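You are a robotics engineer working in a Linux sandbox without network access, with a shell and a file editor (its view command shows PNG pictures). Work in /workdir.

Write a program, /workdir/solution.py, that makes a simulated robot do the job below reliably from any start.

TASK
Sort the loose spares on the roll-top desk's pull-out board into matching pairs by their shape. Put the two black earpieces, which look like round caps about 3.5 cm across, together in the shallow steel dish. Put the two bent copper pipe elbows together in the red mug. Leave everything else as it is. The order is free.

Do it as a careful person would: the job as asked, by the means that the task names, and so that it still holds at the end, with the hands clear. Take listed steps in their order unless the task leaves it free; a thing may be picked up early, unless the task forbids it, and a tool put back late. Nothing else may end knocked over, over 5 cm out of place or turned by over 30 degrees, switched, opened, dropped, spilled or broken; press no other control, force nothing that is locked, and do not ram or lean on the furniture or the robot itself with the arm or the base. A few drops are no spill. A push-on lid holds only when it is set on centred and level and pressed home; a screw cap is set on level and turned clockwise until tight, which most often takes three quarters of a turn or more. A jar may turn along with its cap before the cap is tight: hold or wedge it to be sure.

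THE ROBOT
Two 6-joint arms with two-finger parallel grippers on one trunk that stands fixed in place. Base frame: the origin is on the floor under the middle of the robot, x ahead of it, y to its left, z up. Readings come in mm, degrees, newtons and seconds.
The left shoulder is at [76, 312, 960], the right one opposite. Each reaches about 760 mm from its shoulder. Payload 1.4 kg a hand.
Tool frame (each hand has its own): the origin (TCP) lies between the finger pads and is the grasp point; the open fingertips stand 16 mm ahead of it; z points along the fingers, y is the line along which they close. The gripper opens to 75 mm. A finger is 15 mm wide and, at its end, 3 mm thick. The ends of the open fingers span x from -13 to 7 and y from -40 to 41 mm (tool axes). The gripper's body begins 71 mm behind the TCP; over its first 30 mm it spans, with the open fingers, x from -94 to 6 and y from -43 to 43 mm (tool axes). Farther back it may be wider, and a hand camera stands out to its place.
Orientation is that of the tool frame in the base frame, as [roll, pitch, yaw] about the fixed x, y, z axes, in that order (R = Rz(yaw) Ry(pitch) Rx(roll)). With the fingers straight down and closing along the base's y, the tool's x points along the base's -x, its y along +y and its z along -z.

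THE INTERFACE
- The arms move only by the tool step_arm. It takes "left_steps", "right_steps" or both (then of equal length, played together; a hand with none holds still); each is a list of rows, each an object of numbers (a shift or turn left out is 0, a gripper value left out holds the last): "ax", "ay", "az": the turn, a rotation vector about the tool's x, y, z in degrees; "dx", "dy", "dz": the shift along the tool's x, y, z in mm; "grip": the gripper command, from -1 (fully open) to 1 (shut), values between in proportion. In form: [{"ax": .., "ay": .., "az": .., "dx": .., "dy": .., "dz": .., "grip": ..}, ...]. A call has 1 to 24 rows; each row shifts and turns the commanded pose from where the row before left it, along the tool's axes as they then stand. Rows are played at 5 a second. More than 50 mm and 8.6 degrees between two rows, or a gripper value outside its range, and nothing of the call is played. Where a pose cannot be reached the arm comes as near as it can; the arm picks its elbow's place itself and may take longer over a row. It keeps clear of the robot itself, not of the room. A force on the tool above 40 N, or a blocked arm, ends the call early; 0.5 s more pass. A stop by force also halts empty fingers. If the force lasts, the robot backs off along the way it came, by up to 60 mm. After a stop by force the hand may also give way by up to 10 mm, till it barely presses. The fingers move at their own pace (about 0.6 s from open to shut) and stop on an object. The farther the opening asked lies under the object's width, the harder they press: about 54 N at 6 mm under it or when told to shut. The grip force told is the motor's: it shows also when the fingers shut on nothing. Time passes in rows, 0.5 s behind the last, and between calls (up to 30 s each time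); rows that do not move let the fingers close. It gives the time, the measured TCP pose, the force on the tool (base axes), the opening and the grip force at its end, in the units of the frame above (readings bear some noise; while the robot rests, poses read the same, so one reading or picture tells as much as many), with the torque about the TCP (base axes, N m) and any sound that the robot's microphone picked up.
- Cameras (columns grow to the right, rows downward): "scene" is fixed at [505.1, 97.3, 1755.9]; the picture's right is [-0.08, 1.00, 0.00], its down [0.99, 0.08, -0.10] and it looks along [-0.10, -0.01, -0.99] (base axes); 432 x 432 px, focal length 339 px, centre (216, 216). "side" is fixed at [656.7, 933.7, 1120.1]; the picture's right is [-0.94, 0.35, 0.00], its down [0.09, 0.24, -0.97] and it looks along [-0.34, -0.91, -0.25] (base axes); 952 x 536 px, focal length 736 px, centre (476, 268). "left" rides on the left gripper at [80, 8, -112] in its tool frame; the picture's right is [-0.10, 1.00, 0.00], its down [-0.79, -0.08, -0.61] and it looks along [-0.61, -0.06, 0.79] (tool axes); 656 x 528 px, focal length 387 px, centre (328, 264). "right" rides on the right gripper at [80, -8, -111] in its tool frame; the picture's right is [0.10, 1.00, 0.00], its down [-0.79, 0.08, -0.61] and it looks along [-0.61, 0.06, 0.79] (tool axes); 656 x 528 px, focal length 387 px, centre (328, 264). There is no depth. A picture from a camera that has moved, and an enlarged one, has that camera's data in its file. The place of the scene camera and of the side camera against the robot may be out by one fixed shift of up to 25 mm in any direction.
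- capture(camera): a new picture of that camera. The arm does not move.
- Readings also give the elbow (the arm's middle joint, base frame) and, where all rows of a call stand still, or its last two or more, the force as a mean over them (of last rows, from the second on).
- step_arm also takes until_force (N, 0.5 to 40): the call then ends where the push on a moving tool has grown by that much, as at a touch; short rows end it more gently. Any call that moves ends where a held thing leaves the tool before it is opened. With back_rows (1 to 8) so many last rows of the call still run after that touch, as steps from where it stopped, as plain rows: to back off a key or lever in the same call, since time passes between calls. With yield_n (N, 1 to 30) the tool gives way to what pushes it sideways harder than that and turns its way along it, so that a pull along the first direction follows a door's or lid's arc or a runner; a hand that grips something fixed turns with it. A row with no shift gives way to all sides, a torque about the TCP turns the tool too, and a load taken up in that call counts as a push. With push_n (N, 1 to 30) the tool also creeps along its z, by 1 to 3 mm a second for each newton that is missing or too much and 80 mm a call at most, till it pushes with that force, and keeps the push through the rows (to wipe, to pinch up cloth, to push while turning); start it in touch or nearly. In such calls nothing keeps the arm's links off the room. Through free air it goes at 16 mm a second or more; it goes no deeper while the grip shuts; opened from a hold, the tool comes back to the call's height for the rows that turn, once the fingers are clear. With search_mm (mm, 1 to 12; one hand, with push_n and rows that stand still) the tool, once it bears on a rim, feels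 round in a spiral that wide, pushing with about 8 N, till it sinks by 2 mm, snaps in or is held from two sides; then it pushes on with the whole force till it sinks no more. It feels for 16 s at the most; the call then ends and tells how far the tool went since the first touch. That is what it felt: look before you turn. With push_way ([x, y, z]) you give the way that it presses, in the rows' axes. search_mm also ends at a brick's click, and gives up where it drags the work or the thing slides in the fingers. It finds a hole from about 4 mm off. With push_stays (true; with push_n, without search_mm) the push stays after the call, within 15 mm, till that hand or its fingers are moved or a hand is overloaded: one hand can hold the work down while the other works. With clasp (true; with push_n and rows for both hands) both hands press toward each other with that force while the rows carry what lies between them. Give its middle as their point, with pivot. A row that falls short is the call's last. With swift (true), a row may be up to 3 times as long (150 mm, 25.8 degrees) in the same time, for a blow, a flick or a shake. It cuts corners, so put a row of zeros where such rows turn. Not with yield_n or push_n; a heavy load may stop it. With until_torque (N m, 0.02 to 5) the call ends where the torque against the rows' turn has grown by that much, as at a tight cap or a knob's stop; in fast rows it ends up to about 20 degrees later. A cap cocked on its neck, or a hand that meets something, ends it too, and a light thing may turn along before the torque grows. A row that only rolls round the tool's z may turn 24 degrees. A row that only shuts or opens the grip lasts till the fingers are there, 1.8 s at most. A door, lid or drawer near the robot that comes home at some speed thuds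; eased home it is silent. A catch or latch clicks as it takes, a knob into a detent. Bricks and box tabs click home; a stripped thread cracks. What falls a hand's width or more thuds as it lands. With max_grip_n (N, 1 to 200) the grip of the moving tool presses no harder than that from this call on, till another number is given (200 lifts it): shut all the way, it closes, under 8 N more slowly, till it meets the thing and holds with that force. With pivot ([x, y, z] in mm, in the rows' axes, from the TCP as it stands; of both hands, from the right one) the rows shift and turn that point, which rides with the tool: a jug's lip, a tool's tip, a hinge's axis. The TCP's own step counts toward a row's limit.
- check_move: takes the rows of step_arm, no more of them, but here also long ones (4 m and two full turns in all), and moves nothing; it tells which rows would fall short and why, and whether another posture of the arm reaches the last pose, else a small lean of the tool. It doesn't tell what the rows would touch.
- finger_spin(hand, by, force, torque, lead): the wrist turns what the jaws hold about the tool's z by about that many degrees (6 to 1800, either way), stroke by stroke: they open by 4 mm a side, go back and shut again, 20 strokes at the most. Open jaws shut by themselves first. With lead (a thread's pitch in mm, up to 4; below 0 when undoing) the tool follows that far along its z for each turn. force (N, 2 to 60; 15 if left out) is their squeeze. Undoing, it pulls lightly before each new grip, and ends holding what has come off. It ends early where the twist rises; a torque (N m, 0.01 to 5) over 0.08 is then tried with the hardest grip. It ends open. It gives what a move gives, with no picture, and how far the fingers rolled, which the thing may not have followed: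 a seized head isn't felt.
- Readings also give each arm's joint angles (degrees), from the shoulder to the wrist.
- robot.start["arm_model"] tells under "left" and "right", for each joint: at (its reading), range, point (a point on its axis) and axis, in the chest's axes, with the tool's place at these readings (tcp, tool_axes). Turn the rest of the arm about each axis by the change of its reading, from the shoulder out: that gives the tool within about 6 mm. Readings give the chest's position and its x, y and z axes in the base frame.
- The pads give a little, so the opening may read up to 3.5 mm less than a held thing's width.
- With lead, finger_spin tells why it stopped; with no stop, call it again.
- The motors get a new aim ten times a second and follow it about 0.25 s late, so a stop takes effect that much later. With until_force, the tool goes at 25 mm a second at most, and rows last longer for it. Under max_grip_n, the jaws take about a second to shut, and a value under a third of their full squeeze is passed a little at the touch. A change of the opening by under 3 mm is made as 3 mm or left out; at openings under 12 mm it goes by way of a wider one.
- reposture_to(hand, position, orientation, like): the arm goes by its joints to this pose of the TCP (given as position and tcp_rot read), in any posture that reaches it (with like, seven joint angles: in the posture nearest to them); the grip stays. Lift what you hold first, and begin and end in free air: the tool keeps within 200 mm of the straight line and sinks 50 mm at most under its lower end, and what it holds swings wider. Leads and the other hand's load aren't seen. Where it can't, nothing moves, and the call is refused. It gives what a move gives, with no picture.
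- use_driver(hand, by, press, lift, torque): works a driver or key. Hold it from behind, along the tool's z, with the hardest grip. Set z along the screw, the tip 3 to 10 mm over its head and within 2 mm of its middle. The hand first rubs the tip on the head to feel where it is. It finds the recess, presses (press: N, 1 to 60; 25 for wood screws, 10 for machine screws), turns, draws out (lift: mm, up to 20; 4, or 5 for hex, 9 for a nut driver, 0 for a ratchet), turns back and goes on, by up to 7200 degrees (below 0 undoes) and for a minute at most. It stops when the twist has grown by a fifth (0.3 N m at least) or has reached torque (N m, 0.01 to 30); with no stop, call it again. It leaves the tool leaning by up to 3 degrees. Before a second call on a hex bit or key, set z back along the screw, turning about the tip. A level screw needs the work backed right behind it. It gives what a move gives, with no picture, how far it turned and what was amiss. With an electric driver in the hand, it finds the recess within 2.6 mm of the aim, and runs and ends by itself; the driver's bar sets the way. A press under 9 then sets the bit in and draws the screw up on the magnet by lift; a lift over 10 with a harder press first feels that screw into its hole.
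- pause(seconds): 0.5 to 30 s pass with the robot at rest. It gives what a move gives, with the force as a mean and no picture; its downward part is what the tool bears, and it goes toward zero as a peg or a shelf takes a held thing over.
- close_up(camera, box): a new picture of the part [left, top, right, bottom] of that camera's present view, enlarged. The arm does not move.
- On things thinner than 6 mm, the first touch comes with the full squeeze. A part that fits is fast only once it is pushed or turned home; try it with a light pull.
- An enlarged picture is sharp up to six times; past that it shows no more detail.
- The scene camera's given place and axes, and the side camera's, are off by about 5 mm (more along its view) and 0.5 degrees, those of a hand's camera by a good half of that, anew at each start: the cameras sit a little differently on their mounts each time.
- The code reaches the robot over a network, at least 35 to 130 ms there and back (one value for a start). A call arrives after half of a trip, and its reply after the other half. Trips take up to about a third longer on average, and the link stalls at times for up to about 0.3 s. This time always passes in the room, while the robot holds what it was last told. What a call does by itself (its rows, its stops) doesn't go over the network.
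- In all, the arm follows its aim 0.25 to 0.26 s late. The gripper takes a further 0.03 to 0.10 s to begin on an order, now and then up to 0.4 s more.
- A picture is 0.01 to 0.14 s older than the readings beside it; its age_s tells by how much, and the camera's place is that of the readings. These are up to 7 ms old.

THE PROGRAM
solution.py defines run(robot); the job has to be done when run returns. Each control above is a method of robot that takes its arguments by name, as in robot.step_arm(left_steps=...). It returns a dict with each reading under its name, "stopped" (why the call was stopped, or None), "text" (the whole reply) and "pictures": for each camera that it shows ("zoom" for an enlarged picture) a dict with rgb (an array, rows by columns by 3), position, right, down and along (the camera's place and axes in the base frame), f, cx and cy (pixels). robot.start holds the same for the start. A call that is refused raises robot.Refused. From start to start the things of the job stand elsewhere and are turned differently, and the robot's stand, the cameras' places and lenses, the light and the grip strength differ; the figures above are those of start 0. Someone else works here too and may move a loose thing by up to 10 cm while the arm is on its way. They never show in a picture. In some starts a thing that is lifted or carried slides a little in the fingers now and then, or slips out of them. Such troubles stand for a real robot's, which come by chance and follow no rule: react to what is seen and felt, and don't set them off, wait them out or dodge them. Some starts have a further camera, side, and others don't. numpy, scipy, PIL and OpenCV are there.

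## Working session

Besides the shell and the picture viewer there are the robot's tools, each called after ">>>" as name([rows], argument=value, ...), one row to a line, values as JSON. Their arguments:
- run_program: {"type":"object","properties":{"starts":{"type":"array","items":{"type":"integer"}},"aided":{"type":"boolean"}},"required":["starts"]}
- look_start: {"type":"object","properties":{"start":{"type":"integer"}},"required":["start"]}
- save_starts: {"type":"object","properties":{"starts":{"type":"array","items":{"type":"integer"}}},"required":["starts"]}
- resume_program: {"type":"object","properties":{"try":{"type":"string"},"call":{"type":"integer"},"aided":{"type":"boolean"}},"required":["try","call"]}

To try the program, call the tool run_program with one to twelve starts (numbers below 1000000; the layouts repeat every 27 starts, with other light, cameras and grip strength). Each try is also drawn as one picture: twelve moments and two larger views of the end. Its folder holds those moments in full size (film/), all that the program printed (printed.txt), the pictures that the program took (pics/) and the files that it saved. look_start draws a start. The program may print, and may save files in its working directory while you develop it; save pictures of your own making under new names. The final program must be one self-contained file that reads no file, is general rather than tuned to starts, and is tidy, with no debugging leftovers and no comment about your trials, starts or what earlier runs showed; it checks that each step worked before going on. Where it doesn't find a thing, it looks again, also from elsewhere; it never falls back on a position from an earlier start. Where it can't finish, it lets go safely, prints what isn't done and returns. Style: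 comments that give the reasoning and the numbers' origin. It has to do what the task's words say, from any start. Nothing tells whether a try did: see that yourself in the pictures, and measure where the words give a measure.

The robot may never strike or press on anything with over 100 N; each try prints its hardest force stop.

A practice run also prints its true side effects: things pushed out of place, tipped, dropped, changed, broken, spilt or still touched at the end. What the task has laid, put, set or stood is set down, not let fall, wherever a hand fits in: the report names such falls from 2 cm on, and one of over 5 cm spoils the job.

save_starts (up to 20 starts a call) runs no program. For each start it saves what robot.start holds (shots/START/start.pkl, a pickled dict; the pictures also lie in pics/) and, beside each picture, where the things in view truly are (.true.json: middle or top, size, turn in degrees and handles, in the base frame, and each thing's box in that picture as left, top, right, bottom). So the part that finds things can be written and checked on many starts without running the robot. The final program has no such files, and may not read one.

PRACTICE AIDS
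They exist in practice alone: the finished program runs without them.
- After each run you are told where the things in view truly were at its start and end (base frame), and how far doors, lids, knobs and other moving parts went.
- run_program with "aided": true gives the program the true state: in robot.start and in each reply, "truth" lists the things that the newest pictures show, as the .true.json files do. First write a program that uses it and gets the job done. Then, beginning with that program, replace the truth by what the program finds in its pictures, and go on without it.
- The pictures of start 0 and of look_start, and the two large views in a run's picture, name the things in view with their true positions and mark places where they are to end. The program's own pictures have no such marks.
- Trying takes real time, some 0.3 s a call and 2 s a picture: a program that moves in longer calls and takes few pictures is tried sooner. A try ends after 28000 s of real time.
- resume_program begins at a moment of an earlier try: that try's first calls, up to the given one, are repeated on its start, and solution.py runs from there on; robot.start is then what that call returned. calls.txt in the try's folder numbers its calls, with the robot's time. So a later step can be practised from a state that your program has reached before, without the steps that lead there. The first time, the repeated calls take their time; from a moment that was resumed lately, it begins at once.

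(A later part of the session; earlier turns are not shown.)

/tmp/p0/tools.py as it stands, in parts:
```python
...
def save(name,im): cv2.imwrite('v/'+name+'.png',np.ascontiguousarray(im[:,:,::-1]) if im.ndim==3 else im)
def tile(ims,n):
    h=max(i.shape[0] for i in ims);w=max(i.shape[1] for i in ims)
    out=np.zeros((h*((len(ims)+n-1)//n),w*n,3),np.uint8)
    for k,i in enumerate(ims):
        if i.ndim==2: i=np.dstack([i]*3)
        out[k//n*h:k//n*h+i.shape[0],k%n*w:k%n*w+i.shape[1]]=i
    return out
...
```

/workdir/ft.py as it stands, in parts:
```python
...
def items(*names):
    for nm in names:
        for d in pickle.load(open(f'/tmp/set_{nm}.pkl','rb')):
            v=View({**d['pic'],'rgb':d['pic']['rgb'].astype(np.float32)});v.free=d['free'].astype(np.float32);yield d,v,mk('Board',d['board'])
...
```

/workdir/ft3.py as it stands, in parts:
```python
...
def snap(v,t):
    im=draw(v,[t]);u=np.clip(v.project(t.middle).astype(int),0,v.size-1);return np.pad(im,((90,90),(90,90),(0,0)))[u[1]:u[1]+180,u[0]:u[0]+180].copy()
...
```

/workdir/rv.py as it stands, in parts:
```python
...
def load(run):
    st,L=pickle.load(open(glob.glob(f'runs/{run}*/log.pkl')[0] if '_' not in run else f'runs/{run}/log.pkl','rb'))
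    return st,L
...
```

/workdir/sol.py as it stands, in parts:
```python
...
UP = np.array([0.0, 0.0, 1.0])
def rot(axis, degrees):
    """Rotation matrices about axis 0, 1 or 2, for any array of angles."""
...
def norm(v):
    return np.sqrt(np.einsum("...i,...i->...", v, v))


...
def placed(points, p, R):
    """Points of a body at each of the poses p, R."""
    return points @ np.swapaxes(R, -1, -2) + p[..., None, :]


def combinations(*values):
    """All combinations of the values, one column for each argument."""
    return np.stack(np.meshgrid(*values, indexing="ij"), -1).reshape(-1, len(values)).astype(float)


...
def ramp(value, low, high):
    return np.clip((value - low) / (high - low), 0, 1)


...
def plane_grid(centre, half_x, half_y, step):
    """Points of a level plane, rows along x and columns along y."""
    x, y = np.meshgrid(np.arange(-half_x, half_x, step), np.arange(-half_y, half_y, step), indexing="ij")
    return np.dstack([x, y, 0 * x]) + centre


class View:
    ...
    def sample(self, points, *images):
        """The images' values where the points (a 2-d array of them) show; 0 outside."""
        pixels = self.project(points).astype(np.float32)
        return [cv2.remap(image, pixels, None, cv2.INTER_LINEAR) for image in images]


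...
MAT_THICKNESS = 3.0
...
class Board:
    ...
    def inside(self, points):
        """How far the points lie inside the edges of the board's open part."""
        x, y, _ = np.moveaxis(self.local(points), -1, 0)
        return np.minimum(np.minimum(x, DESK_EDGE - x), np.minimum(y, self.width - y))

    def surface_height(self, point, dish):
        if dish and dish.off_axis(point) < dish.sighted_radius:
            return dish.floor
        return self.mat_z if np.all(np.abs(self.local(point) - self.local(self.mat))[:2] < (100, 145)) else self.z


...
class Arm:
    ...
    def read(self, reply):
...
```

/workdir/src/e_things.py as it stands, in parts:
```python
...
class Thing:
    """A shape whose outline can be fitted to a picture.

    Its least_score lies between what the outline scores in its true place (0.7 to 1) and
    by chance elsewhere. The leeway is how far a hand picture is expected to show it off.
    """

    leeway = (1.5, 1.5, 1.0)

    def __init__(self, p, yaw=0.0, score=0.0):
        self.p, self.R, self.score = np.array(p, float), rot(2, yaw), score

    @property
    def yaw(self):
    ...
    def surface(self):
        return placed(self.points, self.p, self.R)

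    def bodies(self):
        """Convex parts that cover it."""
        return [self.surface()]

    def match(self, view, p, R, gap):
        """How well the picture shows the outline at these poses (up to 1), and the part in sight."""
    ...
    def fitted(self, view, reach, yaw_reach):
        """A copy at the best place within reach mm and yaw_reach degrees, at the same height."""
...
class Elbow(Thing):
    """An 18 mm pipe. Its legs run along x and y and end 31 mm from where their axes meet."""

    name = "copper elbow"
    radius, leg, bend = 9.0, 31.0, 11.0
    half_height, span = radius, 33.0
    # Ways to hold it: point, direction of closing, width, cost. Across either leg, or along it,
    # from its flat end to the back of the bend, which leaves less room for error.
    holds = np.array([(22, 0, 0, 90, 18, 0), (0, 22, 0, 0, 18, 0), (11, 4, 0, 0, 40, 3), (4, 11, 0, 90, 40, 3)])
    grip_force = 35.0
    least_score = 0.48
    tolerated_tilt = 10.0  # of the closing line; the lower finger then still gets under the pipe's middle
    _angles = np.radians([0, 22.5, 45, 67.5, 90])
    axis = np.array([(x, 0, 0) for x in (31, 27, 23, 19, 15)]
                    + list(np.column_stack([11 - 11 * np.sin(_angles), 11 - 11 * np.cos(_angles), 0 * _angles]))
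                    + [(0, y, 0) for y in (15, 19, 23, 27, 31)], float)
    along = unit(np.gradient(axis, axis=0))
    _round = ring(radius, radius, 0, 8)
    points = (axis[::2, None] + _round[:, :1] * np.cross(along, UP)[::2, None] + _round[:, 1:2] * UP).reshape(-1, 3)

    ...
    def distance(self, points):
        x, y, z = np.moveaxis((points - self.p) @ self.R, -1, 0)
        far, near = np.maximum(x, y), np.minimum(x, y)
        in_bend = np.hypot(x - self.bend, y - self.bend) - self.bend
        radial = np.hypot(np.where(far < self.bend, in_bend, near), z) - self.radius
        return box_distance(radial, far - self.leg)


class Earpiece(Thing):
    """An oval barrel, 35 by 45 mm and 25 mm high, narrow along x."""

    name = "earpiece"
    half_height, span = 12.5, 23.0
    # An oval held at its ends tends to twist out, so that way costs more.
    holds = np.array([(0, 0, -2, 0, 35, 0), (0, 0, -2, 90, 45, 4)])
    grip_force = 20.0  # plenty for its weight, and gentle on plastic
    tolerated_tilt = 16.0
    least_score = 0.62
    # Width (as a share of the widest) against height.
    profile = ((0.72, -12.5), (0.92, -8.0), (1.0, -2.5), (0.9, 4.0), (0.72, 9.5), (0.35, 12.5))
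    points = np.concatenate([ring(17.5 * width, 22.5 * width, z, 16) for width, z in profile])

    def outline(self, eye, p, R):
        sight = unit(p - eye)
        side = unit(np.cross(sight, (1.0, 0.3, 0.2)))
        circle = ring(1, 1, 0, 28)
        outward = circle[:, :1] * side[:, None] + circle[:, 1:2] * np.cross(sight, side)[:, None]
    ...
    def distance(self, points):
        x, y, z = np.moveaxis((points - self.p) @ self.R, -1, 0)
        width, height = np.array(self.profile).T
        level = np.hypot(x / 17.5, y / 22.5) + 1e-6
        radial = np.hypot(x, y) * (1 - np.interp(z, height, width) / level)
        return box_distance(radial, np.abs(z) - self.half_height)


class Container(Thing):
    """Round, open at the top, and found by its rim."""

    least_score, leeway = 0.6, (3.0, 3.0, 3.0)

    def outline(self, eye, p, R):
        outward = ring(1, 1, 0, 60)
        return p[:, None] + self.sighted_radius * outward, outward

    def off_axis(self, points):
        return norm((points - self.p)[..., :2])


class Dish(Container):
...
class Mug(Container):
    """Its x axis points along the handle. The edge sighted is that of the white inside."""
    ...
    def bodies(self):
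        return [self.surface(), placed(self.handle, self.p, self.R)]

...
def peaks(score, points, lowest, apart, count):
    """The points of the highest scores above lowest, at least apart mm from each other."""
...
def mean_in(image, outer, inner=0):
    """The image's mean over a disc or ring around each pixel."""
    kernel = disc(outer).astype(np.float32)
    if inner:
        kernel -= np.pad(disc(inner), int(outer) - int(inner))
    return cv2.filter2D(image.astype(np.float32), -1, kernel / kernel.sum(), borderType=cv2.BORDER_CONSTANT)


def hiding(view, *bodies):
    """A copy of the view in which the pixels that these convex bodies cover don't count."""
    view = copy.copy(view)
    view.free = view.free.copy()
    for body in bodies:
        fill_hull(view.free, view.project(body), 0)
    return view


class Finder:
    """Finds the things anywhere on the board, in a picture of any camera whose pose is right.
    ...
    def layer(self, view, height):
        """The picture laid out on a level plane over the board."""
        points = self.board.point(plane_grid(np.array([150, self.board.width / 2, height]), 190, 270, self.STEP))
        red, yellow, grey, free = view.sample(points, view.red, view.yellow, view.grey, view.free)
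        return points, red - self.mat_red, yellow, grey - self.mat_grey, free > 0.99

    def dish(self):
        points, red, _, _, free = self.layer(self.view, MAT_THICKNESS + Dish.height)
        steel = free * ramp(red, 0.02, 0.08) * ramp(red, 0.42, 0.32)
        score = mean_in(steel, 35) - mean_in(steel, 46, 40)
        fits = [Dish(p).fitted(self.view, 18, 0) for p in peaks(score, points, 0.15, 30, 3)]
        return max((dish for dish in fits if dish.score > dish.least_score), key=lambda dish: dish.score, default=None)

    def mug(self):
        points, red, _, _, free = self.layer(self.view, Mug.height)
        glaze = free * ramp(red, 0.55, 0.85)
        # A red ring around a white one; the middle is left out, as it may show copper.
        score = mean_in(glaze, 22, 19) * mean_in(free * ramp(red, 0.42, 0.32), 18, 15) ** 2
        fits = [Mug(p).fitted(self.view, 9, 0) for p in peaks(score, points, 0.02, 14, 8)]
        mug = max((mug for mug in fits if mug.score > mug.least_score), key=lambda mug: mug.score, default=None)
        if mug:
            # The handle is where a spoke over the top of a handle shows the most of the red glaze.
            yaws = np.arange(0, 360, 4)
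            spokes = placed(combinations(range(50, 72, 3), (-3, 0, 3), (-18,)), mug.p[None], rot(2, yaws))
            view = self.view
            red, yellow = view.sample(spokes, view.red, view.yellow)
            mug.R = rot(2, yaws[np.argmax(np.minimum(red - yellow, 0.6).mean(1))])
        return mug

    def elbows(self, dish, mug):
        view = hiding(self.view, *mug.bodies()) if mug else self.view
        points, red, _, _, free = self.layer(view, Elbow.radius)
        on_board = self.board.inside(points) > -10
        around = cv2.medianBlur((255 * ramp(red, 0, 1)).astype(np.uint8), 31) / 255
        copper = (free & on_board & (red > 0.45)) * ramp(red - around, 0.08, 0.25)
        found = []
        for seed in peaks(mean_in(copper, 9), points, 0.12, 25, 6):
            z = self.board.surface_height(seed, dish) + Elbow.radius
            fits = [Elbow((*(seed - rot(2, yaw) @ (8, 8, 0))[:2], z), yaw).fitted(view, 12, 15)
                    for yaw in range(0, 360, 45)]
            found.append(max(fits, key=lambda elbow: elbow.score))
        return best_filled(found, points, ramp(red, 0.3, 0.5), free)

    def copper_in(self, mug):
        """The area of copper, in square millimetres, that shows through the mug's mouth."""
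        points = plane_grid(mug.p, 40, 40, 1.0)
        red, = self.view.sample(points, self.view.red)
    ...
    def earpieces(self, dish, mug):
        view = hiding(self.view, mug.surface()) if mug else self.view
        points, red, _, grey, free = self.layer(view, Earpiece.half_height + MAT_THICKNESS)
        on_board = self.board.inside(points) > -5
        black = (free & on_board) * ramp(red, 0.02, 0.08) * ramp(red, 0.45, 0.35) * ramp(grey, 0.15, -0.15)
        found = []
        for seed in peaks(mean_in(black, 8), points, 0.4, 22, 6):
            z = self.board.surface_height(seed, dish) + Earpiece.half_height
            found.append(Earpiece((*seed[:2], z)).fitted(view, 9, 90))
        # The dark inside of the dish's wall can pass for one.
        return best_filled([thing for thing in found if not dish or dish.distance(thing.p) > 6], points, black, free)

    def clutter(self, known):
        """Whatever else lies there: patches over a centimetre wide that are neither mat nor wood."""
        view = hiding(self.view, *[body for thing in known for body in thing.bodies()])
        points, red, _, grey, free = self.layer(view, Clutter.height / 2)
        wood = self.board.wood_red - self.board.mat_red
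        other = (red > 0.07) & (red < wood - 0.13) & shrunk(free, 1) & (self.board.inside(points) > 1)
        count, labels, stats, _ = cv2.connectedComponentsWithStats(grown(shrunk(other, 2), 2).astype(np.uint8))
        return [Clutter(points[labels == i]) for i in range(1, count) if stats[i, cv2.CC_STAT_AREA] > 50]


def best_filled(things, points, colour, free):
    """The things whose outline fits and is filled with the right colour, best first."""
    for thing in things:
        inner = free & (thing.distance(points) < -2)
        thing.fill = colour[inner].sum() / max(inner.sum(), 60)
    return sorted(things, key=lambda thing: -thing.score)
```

```bash
cd /workdir && cat src/j_job.py dev.py mk.sh build.py ns.py; cat ft3.py ft4.py mkset.py
```

```text
# ---------------------------------------------------------------- the job

ROUNDS = 24  # four are needed; the others are for slips, misses and things that were moved


class Job:
    def __init__(self, robot):
        self.robot = robot
        self.arms = [Arm(robot, hand) for hand in SIDE]
        self.board = self.mat = self.scene = self.chart = None
        self.in_mug, self.copper = 0, 0  # elbows in the mug, and the area of copper seen there
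        self.handled = None              # what was lifted since the last survey, and where it lay
        self.deliveries = 0              # tries to deliver it
        self.failed = []                 # grasps that failed
        self.doubted = []                # places where a hand picture missed a thing

    # -------- looking

    def survey(self):
        """With both arms out of the way, finds everything anew in the scene camera's pictures."""
        for arm in self.arms:
            arm.park(self.scene)
        if self.board is None:
            self.mat = find_mat(self.robot)
        top = look_from_above(self.robot, self.mat)
        board = self.board = self.board or Board(top, self.mat)
        finder = Finder(board, top, board.mat_red, board.mat_grey)
        scene = self.scene = Scene(board)
        scene.add(finder)
        scene.clutter = finder.clutter(scene.things())
        self.chart = Chart(board, top, [body for thing in scene.things() for body in thing.bodies()])

        # Elbows in the mug hide each other, so they are counted as they go in: the one that
        # was lifted is there if it is gone from the board and the mug shows more copper.
        self.in_mug = min(self.in_mug, 2 - len(scene.all_of(Elbow)))
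        if scene.mug:
            before, self.copper = self.copper, finder.copper_in(scene.mug)
            if isinstance(self.handled, Elbow) and self.missing(Elbow) and self.copper > before + 60:
                self.in_mug += 1
            self.handled = None
        note("survey", *[f"{t.name[:7]} {t.p.round()} {t.score:.2f}" for t in scene.things() if t not in scene.clutter], len(scene.clutter), "copper", self.copper, self.in_mug)

    def missing(self, kind):
        return 2 - len(self.scene.all_of(kind)) - self.in_mug * (kind is Elbow)

    def all_found(self):
        return self.scene.dish and self.scene.mug and not self.missing(Elbow) and not self.missing(Earpiece)

    def lookouts(self, arm, targets=None):
        """Hand pictures from well above the targets, or the arm's side of the board, that fit the chart."""
        board = self.board
        spots = ((110, 130), (150, 30), (60, 60), (200, 150), (130, -60))  # from the front edge and the middle
        for target in targets or [board.point((x, board.width / 2 + y * SIDE[arm.hand], 0)) for x, y in spots]:
            lookout = plan_lookout(self.scene, arm, target)
            if lookout.cost < TOO_COSTLY:
                arm.travel(self.scene, lookout.p, lookout.R)
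                view = arm.look(self.chart)
                if arm.registered:
                    yield view

    def look_around(self):
        """Seeks with the hand cameras what the scene camera does not show."""
        for arm in self.arms:
            if not self.all_found():
                for view in self.lookouts(arm):
                    self.scene.add(self.chart.finder(view))
                    if self.all_found():
                        break
                arm.park(self.scene)

    def seen_again(self, view, thing):
        """The thing as the hand picture has it, or None if it is no longer where it was."""
        nearer = [other for other in (self.scene.dish, self.scene.mug)
                  if other.name != thing.name and norm(other.p - view.pos) < norm(thing.p - view.pos)]
        view = hiding(view, *[body for other in nearer for body in other.bodies()])
        if thing.match(view, thing.p[None], thing.R[None], 2.5)[1][0] < 0.35:
            return thing  # too little of it is in sight to tell
        found = thing.settled(view, np.diag(thing.leeway), 4 * UP, thing.middle)
        note("check", thing.name, found.score, found.p - thing.p, found.yaw - thing.yaw)
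        if found.score > thing.least_score:
            return found
        # If it was found in the same place again after a doubt, the hand picture is to blame.
        if any(norm(thing.p - place) < 6 for place in self.doubted):
            return thing
        self.doubted.append(thing.p)
        return None

    def find_again(self, arm, container):
        """Seeks a container that was moved while the hand is full."""
        arm.rise(40)
        spot = container.p - container.height * UP
        for view in self.lookouts(arm, [spot, spot + (70, 70, 0), spot + (70, -70, 0), spot + (-70, 0, 0)]):
            finder = self.chart.finder(view)
            dish, mug = finder.dish(), finder.mug()
            self.scene.dish, self.scene.mug = dish or self.scene.dish, mug or self.scene.mug
            if self.scene.container_of(arm.load) is not container:
                return
        self.put_back(arm, near=self.handled.middle)

    # -------- taking

    def choose(self):
        """The grasp, spare and arm that cost least, with the release that follows counted in."""
        # Elbows go first: one that slips into the dish is easier to fetch from an empty one.
        options = [(plan_grasp(self.scene, arm, spare, self.failed), spare, arm)
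                   for spare in self.scene.loose() for arm in self.arms]
        costs = [grasp.cost + 12 * isinstance(spare, Earpiece) for grasp, spare, _ in options]
        best, least = None, 6 * TOO_COSTLY
        for i in np.argsort(costs):
            grasp, spare, arm = options[i]
            if costs[i] < least - 1:
                release = plan_release(self.scene.without(spare), arm, carried(spare, grasp), grasp.width + 12)
                # If this arm cannot deliver it, it can still hand it on by way of the board.
                cost = costs[i] + min(release.cost, 2 * TOO_COSTLY) / 2
                if cost < least:
                    best, least = options[i], cost
        return best

    def take(self, arm, spare, grasp):
        arm.open_to(grasp.opening)
        arm.travel(self.scene, grasp.p + grasp.away, grasp.R)
        view = arm.look(self.chart)
        for container in (self.scene.dish, self.scene.mug):
            if container.off_axis(grasp.p) < container.span + 90 and not self.seen_again(view, container):
                raise Interrupted(f"the {container.name} is not where it was")
        now = self.seen_again(view, spare)
        if now:
            shift = (now.middle - spare.middle) * (1, 1, 0)
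            note("mid", arm.settle(grasp.p + shift + grasp.away / 2, grasp.R, on_the_way=True))
            now = self.seen_again(arm.look(self.chart), now)
        if not now:
            raise Interrupted(f"the {spare.name} is not where it was")

        self.failed.append(grasp)  # until it has held
        shift = (now.middle - spare.middle) * (1, 1, 0)
        try:
            # Aimed to just touch the floor, which stops the soft arm more exactly than its joints do.
            miss = arm.settle(grasp.p + shift - FLOOR_GAP * UP, grasp.R)
            note("miss", miss, arm.pose()[0] - grasp.p - shift)
            if miss > 8:
                raise Interrupted(f"the fingers did not get down to the {spare.name}")
            arm.shut(spare.grip_force)
            note("width", arm.opening, grasp.width)
            # The pads give by up to 3.5 mm, and an oval that lies askew is some 5 mm wider.
            if not grasp.width - 7 < arm.opening < grasp.width + 8:
                raise Interrupted(f"the fingers did not close on the {spare.name} as planned")
            p, R = arm.pose()
            arm.load = carried(spare, grasp, (p - shift, R))
            self.scene, self.handled, self.deliveries = self.scene.without(spare), spare, 0
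        finally:
            if not arm.load:
                arm.open_to(grasp.opening)
            arm.straight(grasp.p + shift + grasp.away, grasp.R)
        self.failed.pop()

    # -------- letting go

    def deliver(self, arm):
        """Brings the load to its container, or else back onto the board."""
        self.deliveries += 1
        arm.shut(arm.load.grip_force)  # shows whether it is still there
        arm.look(self.chart)
        load, container = arm.load, self.scene.container_of(arm.load)
        # The fingers open wider with each try, in case the load has clung to them.
        release = plan_release(self.scene, arm, load, arm.opening + 8 + 4 * self.deliveries)
        note("release", release.cost, release.x)
        if release.cost > TOO_COSTLY or self.deliveries > 4:
            return self.put_back(arm, near=container.p)

        arm.travel(self.scene, release.p + release.away, release.R)
        for share in (0.85, None):
            now = self.seen_again(arm.look(self.chart), container)
            if not now:
                print(f"The {container.name} is not where it was.")
                return self.find_again(arm, container)
            if norm(arm.load.middle - load.middle) > 6:
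                raise Interrupted(f"the {load.name} has slid in the fingers")
            # Little of the board shows from here, so the container itself is the better guide.
            p = release.p + now.p - container.p
            if share:
                note("mid", arm.settle(p + share * release.away, release.R, on_the_way=True))
        self.let_go(arm, p, release, slack=10)

    def put_back(self, arm, near):
        release = plan_put_back(self.scene, arm, arm.load, arm.opening + 12, near)
        note("put back", release.cost, release.x)
        if release.cost > OUT_OF_QUESTION:
            raise Interrupted(f"there is no room to put the {arm.load.name} down")
        arm.travel(self.scene, release.p + release.away, release.R)
        arm.look(self.chart)
        self.let_go(arm, release.p, release, slack=18)

    def let_go(self, arm, p, release, slack):
        """Lowers the load, opens if it got to within slack mm, and makes sure that the hand is empty."""
        load = arm.load
        try:
            miss = arm.settle(p, release.R)
            note("miss", miss, arm.pose()[0] - p)
            if miss < slack:
                arm.load = None
                arm.open_to(release.opening)
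        finally:
            arm.straight(p + release.away, release.R)
        arm.shut(load.grip_force)
        if arm.opening > EMPTY:
            arm.load = load
            raise Interrupted(f"the {load.name} is still in the hand")

    # -------- the whole

    def next_step(self):
        """Does one step of the job, and tells whether there was one to do."""
        for arm in self.arms:
            if arm.load:
                self.deliver(arm)
                return True
        self.survey()
        scene = self.scene
        if not self.all_found() and not (scene.dish and scene.mug and scene.loose()):
            self.look_around()
        choice = scene.dish and scene.mug and self.choose()
        if not choice:
            return False
        grasp, spare, arm = choice
        if not arm.located:
            # Two pictures of the board pin down the arm's errors, and with them its true reach.
            if not list(islice(self.lookouts(arm), 2)):
                raise Interrupted(f"the {arm.hand} hand's camera did not recognise the board")
            grasp = plan_grasp(scene, arm, spare, self.failed)
        note("grasp", spare.name, arm.hand, grasp.cost, grasp.margin, grasp.x)
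        if grasp.cost < OUT_OF_QUESTION:
            self.take(arm, spare, grasp)
            self.deliver(arm)
        return True

    def clear_hands(self):
        for arm in self.arms:
            if arm.load:
                self.put_back(arm, near=self.handled.middle)
            arm.park(self.scene)

    def attempt(self, step):
        try:
            return step()
        except Interrupted as reason:
            print(f"Trying again: {reason}.")
            note("OVER", reason)
            return True

    def report(self):
        scene = self.scene
        if scene is None:
            return print("Not done: the board was not found.")
        left = [f"the {kind.name} was not found" for kind, found in ((Dish, scene.dish), (Mug, scene.mug)) if not found]
        left += [f"one {spare.name} is still on the board" for spare in scene.loose()]
        for kind, container in ((Elbow, Mug), (Earpiece, Dish)):
            left += [f"one {kind.name} is seen neither in the {container.name} nor on the board"] * self.missing(kind)
        note("REPORT", left)
        print("Not done: " + "; ".join(left) + "." if left else "Done: earpieces in the dish, elbows in the mug.")


def run(robot):
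    job = Job(robot)
    for _ in range(ROUNDS):
        if not job.attempt(job.next_step):
            break
    for _ in range(3):
        if not job.attempt(job.clear_hands):
            break
    job.report()


# ---- development wrapper
import pickle,time,traceback
np.set_printoptions(precision=1,suppress=True,linewidth=200)
_LOG=[];_N=[0];_T0=time.time();_F=[None]
def note(*a):
    if _F[0] is None: _F[0]=open('notes.txt','w')
    print('[%d]'%_N[0],*[('%.2f'%x if isinstance(x,float) else x) for x in a],file=_F[0],flush=True)
class _Robot:
    def __init__(s,r): s.r=r; s.start=r.start; s.Refused=r.Refused
    def __getattr__(s,n):
        def f(**kw):
            _N[0]+=1
            r=getattr(s.r,n)(**kw)
            keep={k:v for k,v in r.items() if k!='pictures'}
            keep['pictures']={k:{**v,'rgb':cv2.imencode('.png',v['rgb'])[1]} for k,v in r.get('pictures',{}).items()}
            _LOG.append((n,kw,keep))
            if r.get('stopped'): note('STOPPED',r['stopped'],'|',r['text'][:300])
            return r
        return f
_reg=Chart.register
def _register(s,view,pivot,cov):
    r=_reg(s,view,pivot,cov); note('  reg',r[0],r[1],'sd',np.sqrt(np.diag(cov))); return r
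Chart.register=_register
_look=Arm.look
def _look2(s,chart):
    v=_look(s,chart); _LOG.append(('look',dict(n=_N[0],hand=s.hand,pos=v.pos,R=v.R,pose=s.pose(),opening=s.opening,load=s.load and (s.load.name,s.load.p,s.load.R)),None)); return v
Arm.look=_look2
_nud=Arm.nudge
def _nud2(s,p,R,w):
    a=s.error(p,R);c=s.command;q=s.q;_nud(s,p,R,w); _LOG.append(('nudge',dict(n=_N[0],hand=s.hand,before=a,after=s.error(p,R),dc=s.command-c,dq=s.q-q,slack=s.slack(),q=s.q),None))
Arm.nudge=_nud2
_fol=Arm.follow
def _fol2(s,path,pace):
    try: _fol(s,path,pace)
    finally: _LOG.append(('follow',dict(n=_N[0],hand=s.hand,goal=path[-1],q=s.q,command=s.command,err=s.pose()[0]-s.pose(path[-1])[0]),None))
Arm.follow=_fol2
_run=run
def run(robot):
    try: _run(_Robot(robot))
    except Exception: note('CRASH',traceback.format_exc()[-900:])
    finally:
        note('END wall %.0f cpu %.0f'%(time.time()-_T0,time.process_time()))
        pickle.dump((robot.start,_LOG),open('log.pkl','wb'))
_sur=Job.survey
def _sur2(s,*a,**k):
    r=_sur(s,*a,**k); _LOG.append(('scene',dict(n=_N[0],things=[(type(t).__name__,dict(vars(t))) for t in s.scene.things()],board=dict(vars(s.board))),None)); return r
Job.survey=_sur2
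cd /workdir && python3 build.py && cat sol.py dev.py > solution.py && python3 -c "import solution"
import glob,sys
src=''.join(open(f).read() for f in sorted(glob.glob('/workdir/src/*.py')))
open('/workdir/sol.py','w').write(src.rstrip()+'\n')
"""short summary of runs: python3 ns.py 011"""
import glob,sys,re
for d in sorted(glob.glob(f'runs/{sys.argv[1]}_*'),key=lambda d:int(d.split('start')[1])):
    try: L=open(d+'/notes.txt').read().splitlines()
    except: continue
    out=[];low=[]
    for l in L:
        w=l.split()
        if len(w)<2: continue
        if w[1]=='grasp': k=3 if w[2]=='earpiece' else 4; out.append('| %s%s G%s'%(w[2][:2],w[k][0].upper(),w[k+1][:-1]))
        elif w[1]=='miss': out.append('m'+w[2][:-1])
        elif w[1]=='width': out.append('w%.0f'%float(w[2]))
        elif w[1]=='release': out.append('R'+w[2][:-1])
        elif w[1]=='put': out.append('PUTBACK')
        elif w[1]=='OVER': out.append(w[0]+'<'+' '.join(w[2:])[:60]+'>')
        elif w[1]=='CRASH': out.append('CRASH '+L[-3][:100])
        elif w[1]=='REPORT': out.append(' '.join(w[2:]))
        elif w[1]=='survey': out.append('c'+w[-2])
        elif w[1]=='END': out.append('%ss'%w[3])
    print(d.split('start')[1],' '.join(out))
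from ft import *
from tops import crop
from t1 import draw
from multiprocessing import Pool
def label(t,tr,o):
    c=(t.p+t.R@[10.5,10.5,0] if isinstance(t,Elbow) else t.p)-o
    return min([norm((c-x['centre'])[:2]) for x in tr if x['name']==t.name]+[99])
def snap(v,t):
    im=draw(v,[t]);u=np.clip(v.project(t.middle).astype(int),0,v.size-1);return np.pad(im,((90,90),(90,90),(0,0)))[u[1]:u[1]+180,u[0]:u[0]+180].copy()
def top(nm):
  R=[];off={}
  for d,v,b in items(nm):
    F=Finder(b,v,b.mat_red,b.mat_grey);di=F.dish();g=F.mug();tr=d['truth']
    o=off.setdefault(d['run'],di.p-[x for x in tr if 'dish' in x['name']][0]['centre'])
    for t in F.elbows(di,g)+F.earpieces(di,g):
        if t.score>0.3: R.append((t.name,label(t,tr,o),t.score,t.fill,d['run'][9:]+':%d'%d['n'],snap(v,t)))
  return R
def hand(run):
    from tops import surveys
    st,L=load(run);C=calls(L);R=[];S={n:(tp,b,T) for n,tp,b,T,tr in surveys(run)};ch={}
    tp,b,T=S[min(S)];di=[t for t in T if isinstance(t,Dish)][0];o=di.p-[x for x in st['truth'] if 'dish' in x['name']][0]['centre']
    for e in L:
        if e[0]=='look' and not e[1]['load'] and e[1]['pose'][0][2]>b.z+130 and e[1]['n']<260:
            n=e[1]['n'];v,k=view_at(L,n);m=max(x for x in S if x<=n);tp,b,T=S[m]
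            if m not in ch: ch={m:Chart(b,tp,[x for t in T for x in t.bodies()])}
            F=ch[m].finder(v);di=F.dish();g=F.mug();tr=C[n][2]['truth']+C[m-6][2]['truth']
            for t in (di,g):
                if t: R.append((t.name,min(norm((t.p-o-x['centre'])[:2])-(19 if t is g else 0) for x in tr if x['name'][-3:]==t.name[-3:]),t.score,1,run[9:]+':%d'%n,snap(v,t)))
            di=([t for t in T if isinstance(t,Dish)]+[di])[0];g=([t for t in T if isinstance(t,Mug)]+[g])[0]
            for t in F.elbows(di,g)+F.earpieces(di,g):
                if t.score>0.3: R.append((t.name,label(t,tr,o),t.score,t.fill,run[9:]+':%d'%n,snap(v,t)))
    return R
if __name__=='__main__':
    with Pool(2) as P: R=sum(P.map(top,['011','012']) if sys.argv[1]=='top' else P.map(hand,[r[5:] for r in sorted(glob.glob('runs/012_*'))],1),[])
    pickle.dump(R,open('/tmp/c_%s.pkl'%sys.argv[1],'wb'))
from tools import *
ims=[]
for w in('top','hand'):
  R=pickle.load(open('/tmp/c_%s.pkl'%w,'rb'))
  for nm in('copper elbow','earpiece','red mug','steel dish'):
    T=[r for r in R if r[0]==nm and r[1]<6];F=[r for r in R if r[0]==nm and r[1]>(22 if 'el ' not in nm and 'mug' not in nm else 8)]
    if not T: continue
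    k=lambda r:r[2]*min(r[3]/0.7,1)
    T.sort(key=k);F.sort(key=k,reverse=True)
    print(w,nm,'true',len(T),'pct',np.percentile([k(r) for r in T],[0,5,25,50]).round(2).tolist(),' '.join('%.2f/%.2f'%r[2:4] for r in T[:5]),'| false',len(F),' '.join('%.2f/%.2f'%r[2:4] for r in F[:5]))
    if nm in('copper elbow','earpiece'): ims+=[r[5] for r in T[:5]+F[:5]]
save('a',tile(ims,10))
from tops import *
out=[]
for run in sorted(glob.glob('runs/%s_*'%sys.argv[1])):
    run=run[5:]
    for n,top,b,T,tr in surveys(run):
        if n>260: continue
        out.append(dict(run=run,n=n,pic=dict(rgb=np.clip(top.rgb,0,255).astype(np.float16),position=top.pos,right=top.R[:,0],down=top.R[:,1],along=top.R[:,2],f=top.f,cx=top.centre[0]+.5,cy=top.centre[1]+.5),free=top.free.astype(bool),board=dict(vars(b)),truth=tr))
pickle.dump(out,open('/tmp/set_%s.pkl'%sys.argv[1],'wb'));print(len(out));print(out[0]['truth'][:2])
```

```bash
cd /workdir && python3 - <<'E'
import re
s=open('src/e_things.py').read()
old=s[s.index('def best_filled'):]
new='''def best_filled(things, points, colour, free, view, board):
    """The things whose outline fits and is filled with the right colour, best first."""
    for thing in things:
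        inner = free & (thing.distance(points * (1, 1, 0) + thing.p[2] * UP) < -3)
        thing.fill = (colour[inner].sum() / max(inner.sum(), 60), thing.match(view, thing.p[None], thing.R[None], 3)[1][0], board.inside(thing.surface()).min())
    return sorted(things, key=lambda thing: -thing.score)
'''
s=s.replace(old,new).replace('ramp(red, 0.3, 0.5), free)','ramp(red, 0.3, 0.5), free, view, self.board)').replace('points, black, free)','points, black, free, view, self.board)')
open('src/e_things.py','w').write(s)
s=open('ft3.py').read().replace("t.score,1,run","t.score,(1,1,1),run")
open('ft3.py','w').write(s)
E
python3 build.py; cat ft.py | head -20; (time python3 ft3.py top) 2>&1 | tail -4; (time python3 ft3.py hand) 2>&1 | tail -4
cat > ft4.py <<'E'
from tools import *
ims=[]
for w in('top','hand'):
  R=pickle.load(open('/tmp/c_%s.pkl'%w,'rb'))
  for nm in('copper elbow','earpiece','red mug','steel dish'):
    T=[r for r in R if r[0]==nm and r[1]<6];F=[r for r in R if r[0]==nm and r[1]>(22 if 'el ' not in nm and 'mug' not in nm else 8)]
    if not T: continue
    k=lambda r:r[2]*min(r[3][0]/0.7,1)*min(r[3][1]/0.85,1)*(r[3][2]>-8)
    f=lambda r:'%.2f(%.2f f%.2f s%.2f i%.0f)'%(k(r),r[2],*r[3])
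    T.sort(key=k);F.sort(key=k,reverse=True)
    print(w,nm,'true',len(T),'pct',np.percentile([k(r) for r in T],[0,5,25,50]).round(2).tolist(),'\n   ',' '.join(map(f,T[:5])),'\n  | false',len(F),' '.join(map(f,F[:5])))
    if nm in('copper elbow','earpiece'): ims+=[r[5] for r in T[:5]+F[:5]]
save('a',tile(ims,10))
E
python3 ft4.py
```

```text
from rv import *
import sol
np.set_printoptions(precision=2,suppress=True,linewidth=200)
def items(*names):
    for nm in names:
        for d in pickle.load(open(f'/tmp/set_{nm}.pkl','rb')):
            v=View({**d['pic'],'rgb':d['pic']['rgb'].astype(np.float32)});v.free=d['free'].astype(np.float32);yield d,v,mk('Board',d['board'])
def feats(t,v,mr,mg):
    P=placed(t.axis[1:-1],t.p,t.R);al=placed(t.along[1:-1],0*t.p,t.R);side=unit(np.cross(al,P-v.pos))
    Q=P[None]+np.array([-6.5,-4,0,4,6.5])[:,None,None]*side
    r,y,g=v.sample(Q,v.red,v.yellow,v.grey)
    return np.array([*np.percentile(r-mr,[15,50]),np.median(y),np.median(g)-mg,np.median(g.max(0)-g.min(0))])
if __name__=='__main__':
  sol.distinct.__defaults__=None;od=sol.distinct;sol.distinct=lambda t,l,a:od(t,0.3,a)
  R=[];E=[];M=[]
  for d,v,b in items('011','012'):
    F=Finder(b,v,b.mat_red,b.mat_grey);di=F.dish();g=F.mug();M.append((g.score if g else 0,di.score if di else 0))
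    if not g: print('NO MUG',d['run'],d['n']);continue
    tr=d['truth']
    for t in F.elbows(di,g):

real	1m36.085s
user	1m48.781s
sys	0m1.432s

real	2m58.526s
user	5m20.683s
sys	0m7.755s
top copper elbow true 62 pct [0.43, 0.72, 0.8, 0.83] 
    0.43(0.48 f0.62 s1.00 i5) 0.69(0.69 f0.85 s1.00 i10) 0.72(0.72 f0.90 s1.00 i11) 0.72(0.72 f0.86 s1.00 i1) 0.72(0.72 f0.86 s1.00 i1) 
  | false 205 0.42(0.50 f0.80 s0.72 i41) 0.38(0.38 f0.99 s1.00 i5) 0.38(0.38 f0.98 s1.00 i3) 0.38(0.38 f0.99 s1.00 i6) 0.38(0.38 f0.99 s1.00 i6)
top earpiece true 192 pct [0.54, 0.85, 0.91, 0.94] 
    0.54(0.54 f0.91 s1.00 i67) 0.59(0.59 f0.87 s1.00 i109) 0.60(0.60 f0.86 s1.00 i108) 0.62(0.62 f0.87 s1.00 i104) 0.66(0.66 f0.92 s1.00 i109) 
  | false 123 0.57(0.61 f0.65 s1.00 i1) 0.56(0.62 f0.64 s1.00 i1) 0.53(0.57 f0.65 s1.00 i0) 0.51(0.51 f0.86 s1.00 i67) 0.51(0.61 f0.59 s1.00 i-2)
hand copper elbow true 75 pct [0.0, 0.35, 0.57, 0.7] 
    0.00(0.75 f0.73 s1.00 i-9) 0.22(0.62 f0.75 s0.30 i37) 0.34(0.79 f1.00 s0.36 i18) 0.35(0.75 f0.61 s0.45 i41) 0.36(0.72 f0.99 s0.42 i20) 
  | false 721 0.57(0.57 f0.92 s1.00 i19) 0.56(0.56 f1.00 s1.00 i0) 0.54(0.57 f1.00 s0.80 i18) 0.54(0.54 f1.00 s1.00 i10) 0.52(0.52 f0.83 s1.00 i25)
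hand earpiece true 284 pct [0.39, 0.6, 0.79, 0.89] 
    0.39(0.93 f0.99 s0.35 i88) 0.45(0.93 f0.73 s0.41 i18) 0.48(0.55 f0.71 s0.75 i8) 0.49(0.96 f0.90 s0.43 i89) 0.49(0.53 f0.89 s0.77 i7) 
  | false 326 0.75(0.75 f0.76 s1.00 i21) 0.69(0.69 f0.89 s1.00 i94) 0.68(0.68 f0.86 s1.00 i87) 0.68(0.73 f0.82 s0.79 i97) 0.66(0.67 f0.70 s1.00 i9)
hand red mug true 55 pct [0.64, 0.78, 0.86, 0.89] 
    0.64(0.64 f1.00 s1.00 i1) 0.76(0.76 f1.00 s1.00 i1) 0.77(0.77 f1.00 s1.00 i1) 0.78(0.78 f1.00 s1.00 i1) 0.80(0.80 f1.00 s1.00 i1) 
  | false 1 0.64(0.64 f1.00 s1.00 i1)
hand steel dish true 101 pct [0.92, 0.93, 0.94, 0.95] 
    0.92(0.92 f1.00 s1.00 i1) 0.92(0.92 f1.00 s1.00 i1) 0.92(0.92 f1.00 s1.00 i1) 0.92(0.92 f1.00 s1.00 i1) 0.93(0.93 f1.00 s1.00 i1) 
  | false 1 0.64(0.64 f1.00 s1.00 i1)
```

View /workdir/v/a.png

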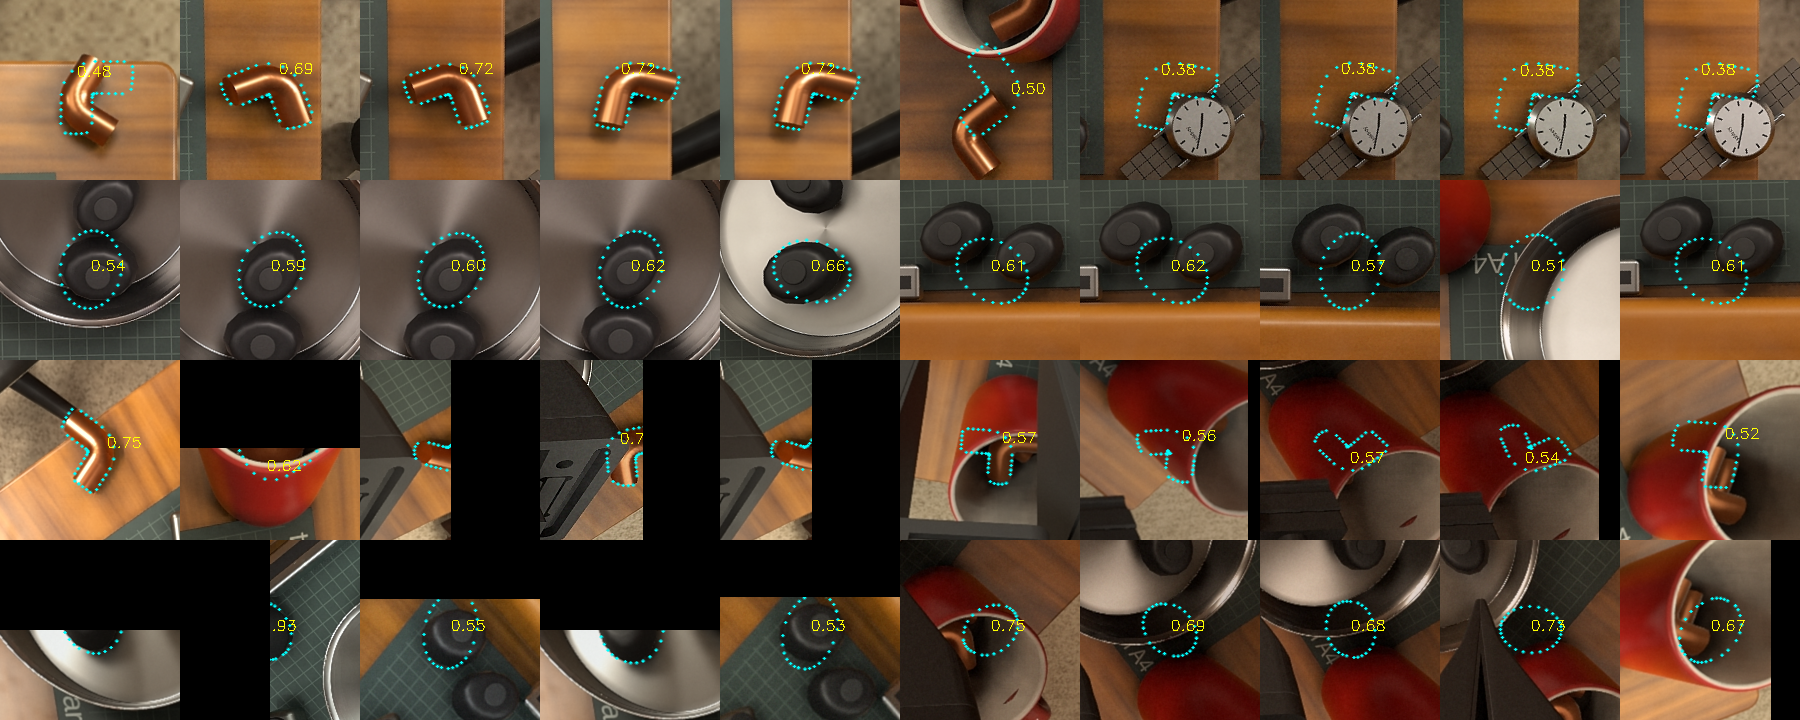

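```bash
cd /workdir && python3 - <<'E'
s=open('src/e_things.py').read()
old=s[s.index('\n\ndef best_filled'):]
s=s.replace(old,'')
old=s[s.index('    def dish(self):'):s.index('    def clutter(self, known):')]
new='''    def dish(self):
        points, red, _, _, free = self.layer(self.view, MAT_THICKNESS + Dish.height)
        steel = free * ramp(red, 0.02, 0.08) * ramp(red, 0.42, 0.32)
        score = mean_in(steel, 35) - mean_in(steel, 46, 40)
        return surest([Dish(p).fitted(self.view, 18, 0) for p in peaks(score, points, 0.15, 30, 3)])

    def mug(self):
        points, red, _, _, free = self.layer(self.view, Mug.height)
        glaze = free * ramp(red, 0.55, 0.85)
        # A red ring around a white one; the middle is left out, as it may show copper.
        score = mean_in(glaze, 22, 19) * mean_in(free * ramp(red, 0.42, 0.32), 18, 15) ** 2
        mug = surest([Mug(p).fitted(self.view, 9, 0) for p in peaks(score, points, 0.02, 14, 8)])
        if mug:
            # The handle is where a spoke over the top of a handle shows the most of the red glaze.
            yaws = np.arange(0, 360, 4)
            spokes = placed(combinations(range(50, 72, 3), (-3, 0, 3), (-18,)), mug.p[None], rot(2, yaws))
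            red, yellow = self.view.sample(spokes, self.view.red, self.view.yellow)
            mug.R = rot(2, yaws[np.argmax(np.minimum(red - yellow, 0.6).mean(1))])
        return mug

    def elbows(self, dish, mug):
        view = hiding(self.view, *mug.bodies())
        points, red, _, _, free = self.layer(view, Elbow.radius)
        on_board = self.board.inside(points) > -10
        around = cv2.medianBlur((255 * ramp(red, 0, 1)).astype(np.uint8), 31) / 255
        copper = (free & on_board & (red > 0.45)) * ramp(red - around, 0.08, 0.25)
        found = []
        for seed in peaks(mean_in(copper, 9), points, 0.12, 25, 6):
            z = self.board.surface_height(seed, dish) + Elbow.radius
            fits = [Elbow((*(seed - rot(2, yaw) @ (8, 8, 0))[:2], z), yaw).fitted(view, 12, 15)
                    for yaw in range(0, 360, 45)]
            found.append(max(fits, key=lambda elbow: elbow.score))
        return self.believed(found, view, points, free * ramp(red, 0.3, 0.5), dish)

    def earpieces(self, dish, mug):
        view = hiding(self.view, mug.surface())
        points, red, _, grey, free = self.layer(view, Earpiece.half_height + MAT_THICKNESS)
        on_board = self.board.inside(points) > -5
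        black = (free & on_board) * ramp(red, 0.02, 0.08) * ramp(red, 0.45, 0.35) * ramp(grey, 0.15, -0.15)
        found = []
        for seed in peaks(mean_in(black, 8), points, 0.4, 22, 6):
            z = self.board.surface_height(seed, dish) + Earpiece.half_height
            found.append(Earpiece((*seed[:2], z)).fitted(view, 9, 90))
        return self.believed(found, view, points, black, dish)

    def believed(self, spares, view, points, colour, dish):
        """The fitted spares that are more than a chance likeness, the surest first.

        A scrap of outline is easily matched, so a fit counts in full only if most of the
        spare is in sight and its outline is filled with the right colour.
        """
        for spare in spares:
            filled = colour[spare.distance(points * (1, 1, 0) + spare.p[2] * UP) < -3]
            seen = spare.match(view, spare.p[None], spare.R[None], 3)[1][0]
            spare.score *= min(filled.sum() / max(0.7 * filled.size, 1), 1) * min(seen / 0.8, 1)
        # The dark inside of the dish's wall can pass for an earpiece.
        return sorted((spare for spare in spares if spare.score > spare.sure_score and dish.distance(spare.p) > 6),
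                      key=lambda spare: -spare.score)

    def copper_in(self, mug):
        """The area of copper, in square millimetres, that shows through the mug's mouth."""
        points = plane_grid(mug.p, 40, 40, 1.0)
        red, = self.view.sample(points, self.view.red)
        return int(((red - self.mat_red > 0.5) & (mug.off_axis(points) < mug.inner_radius - 2)).sum())

'''
s=s.replace(old,new)
s=s.replace('''def hiding(view, *bodies):''','''def surest(things):
    return max((thing for thing in things if thing.score > thing.sure_score), key=lambda thing: thing.score, default=None)


def hiding(view, *bodies):''')
s=s.replace('''    Its least_score lies between what the outline scores in its true place (0.7 to 1) and
    by chance elsewhere. The leeway is how far a hand picture is expected to show it off.
''','''    In its true place the outline scores 0.7 to 1. It has to score least_score to count as
    still there, and sure_score, more than chance gives anywhere, to count as newly found.
    The leeway is how far a hand picture is expected to show it off.
''')
s=s.replace("    least_score = 0.48\n","    least_score, sure_score = 0.48, 0.6\n").replace("    least_score = 0.62\n","    least_score, sure_score = 0.62, 0.72\n").replace("least_score, leeway = 0.6, (3.0, 3.0, 3.0)","least_score, sure_score, leeway = 0.6, 0.72, (3.0, 3.0, 3.0)")
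open('src/e_things.py','w').write(s.rstrip('\n')+'\n\n\n')
E
python3 build.py
cat > ft5.py <<'E'
"""recall per top picture"""
from ft import *
from ft3 import snap
from multiprocessing import Pool
sol.Elbow.sure_score=sol.Earpiece.sure_score=0.3
def top(nm):
  R=[];off={}
  for d,v,b in items(nm):
    F=Finder(b,v,b.mat_red,b.mat_grey);di=F.dish();g=F.mug();tr=d['truth']
    o=off.setdefault(d['run'],di.p-[x for x in tr if 'dish' in x['name']][0]['centre'])
    C=F.elbows(di,g)+F.earpieces(di,g);used=[]
    cen=lambda t:(t.p+t.R@[10.5,10.5,0] if isinstance(t,Elbow) else t.p)-o
    for x in tr:
        if x['name'] in('copper elbow','earpiece') and g.off_axis(np.array(x['centre'])+o)>45:
            c=[t for t in C if t.name==x['name'] and norm((cen(t)-x['centre'])[:2])<7]
            t=c[0] if c else None
            R.append(('T',x['name'],t.score if t else 0,d['run'][9:]+':%d'%d['n'],snap(v,t or Earpiece(np.array(x['centre'])+o))))
            if t: used.append(t)
    for t in C:
        if all(norm(t.middle-u.middle)>20 for u in used): R.append(('F',t.name,t.score,d['run'][9:]+':%d'%d['n'],snap(v,t)))
  return R
if __name__=='__main__':
    with Pool(2) as P: R=sum(P.map(top,sys.argv[1:],1),[])
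    ims=[]
    for nm in('copper elbow','earpiece'):
        T=sorted([r for r in R if r[:2]==('T',nm)],key=lambda r:r[2]);F=sorted([r for r in R if r[:2]==('F',nm)],key=lambda r:-r[2])
        print(nm,len(T),[('%.2f'%r[2],r[3]) for r in T[:5]],'\n   false',[('%.2f'%r[2],r[3]) for r in F[:5]])
        ims+=[r[4] for r in T[:5]+F[:5]]
    save('a',tile(ims,10))
E
python3 ft5.py 011 012
```

```text
copper elbow 48 [('0.69', '8:10'), ('0.72', '1:10'), ('0.72', '26:10'), ('0.75', '8:10'), ('0.75', '8:42')] 
   false [('0.44', '7:48'), ('0.44', '4:45'), ('0.44', '4:10'), ('0.42', '5:56'), ('0.42', '1:10')]
earpiece 178 [('0.00', '20:208'), ('0.00', '20:242'), ('0.54', '20:177'), ('0.59', '20:177'), ('0.60', '20:242')] 
   false [('0.60', '20:208'), ('0.59', '20:242'), ('0.57', '3:10'), ('0.56', '3:83'), ('0.55', '3:83')]
```

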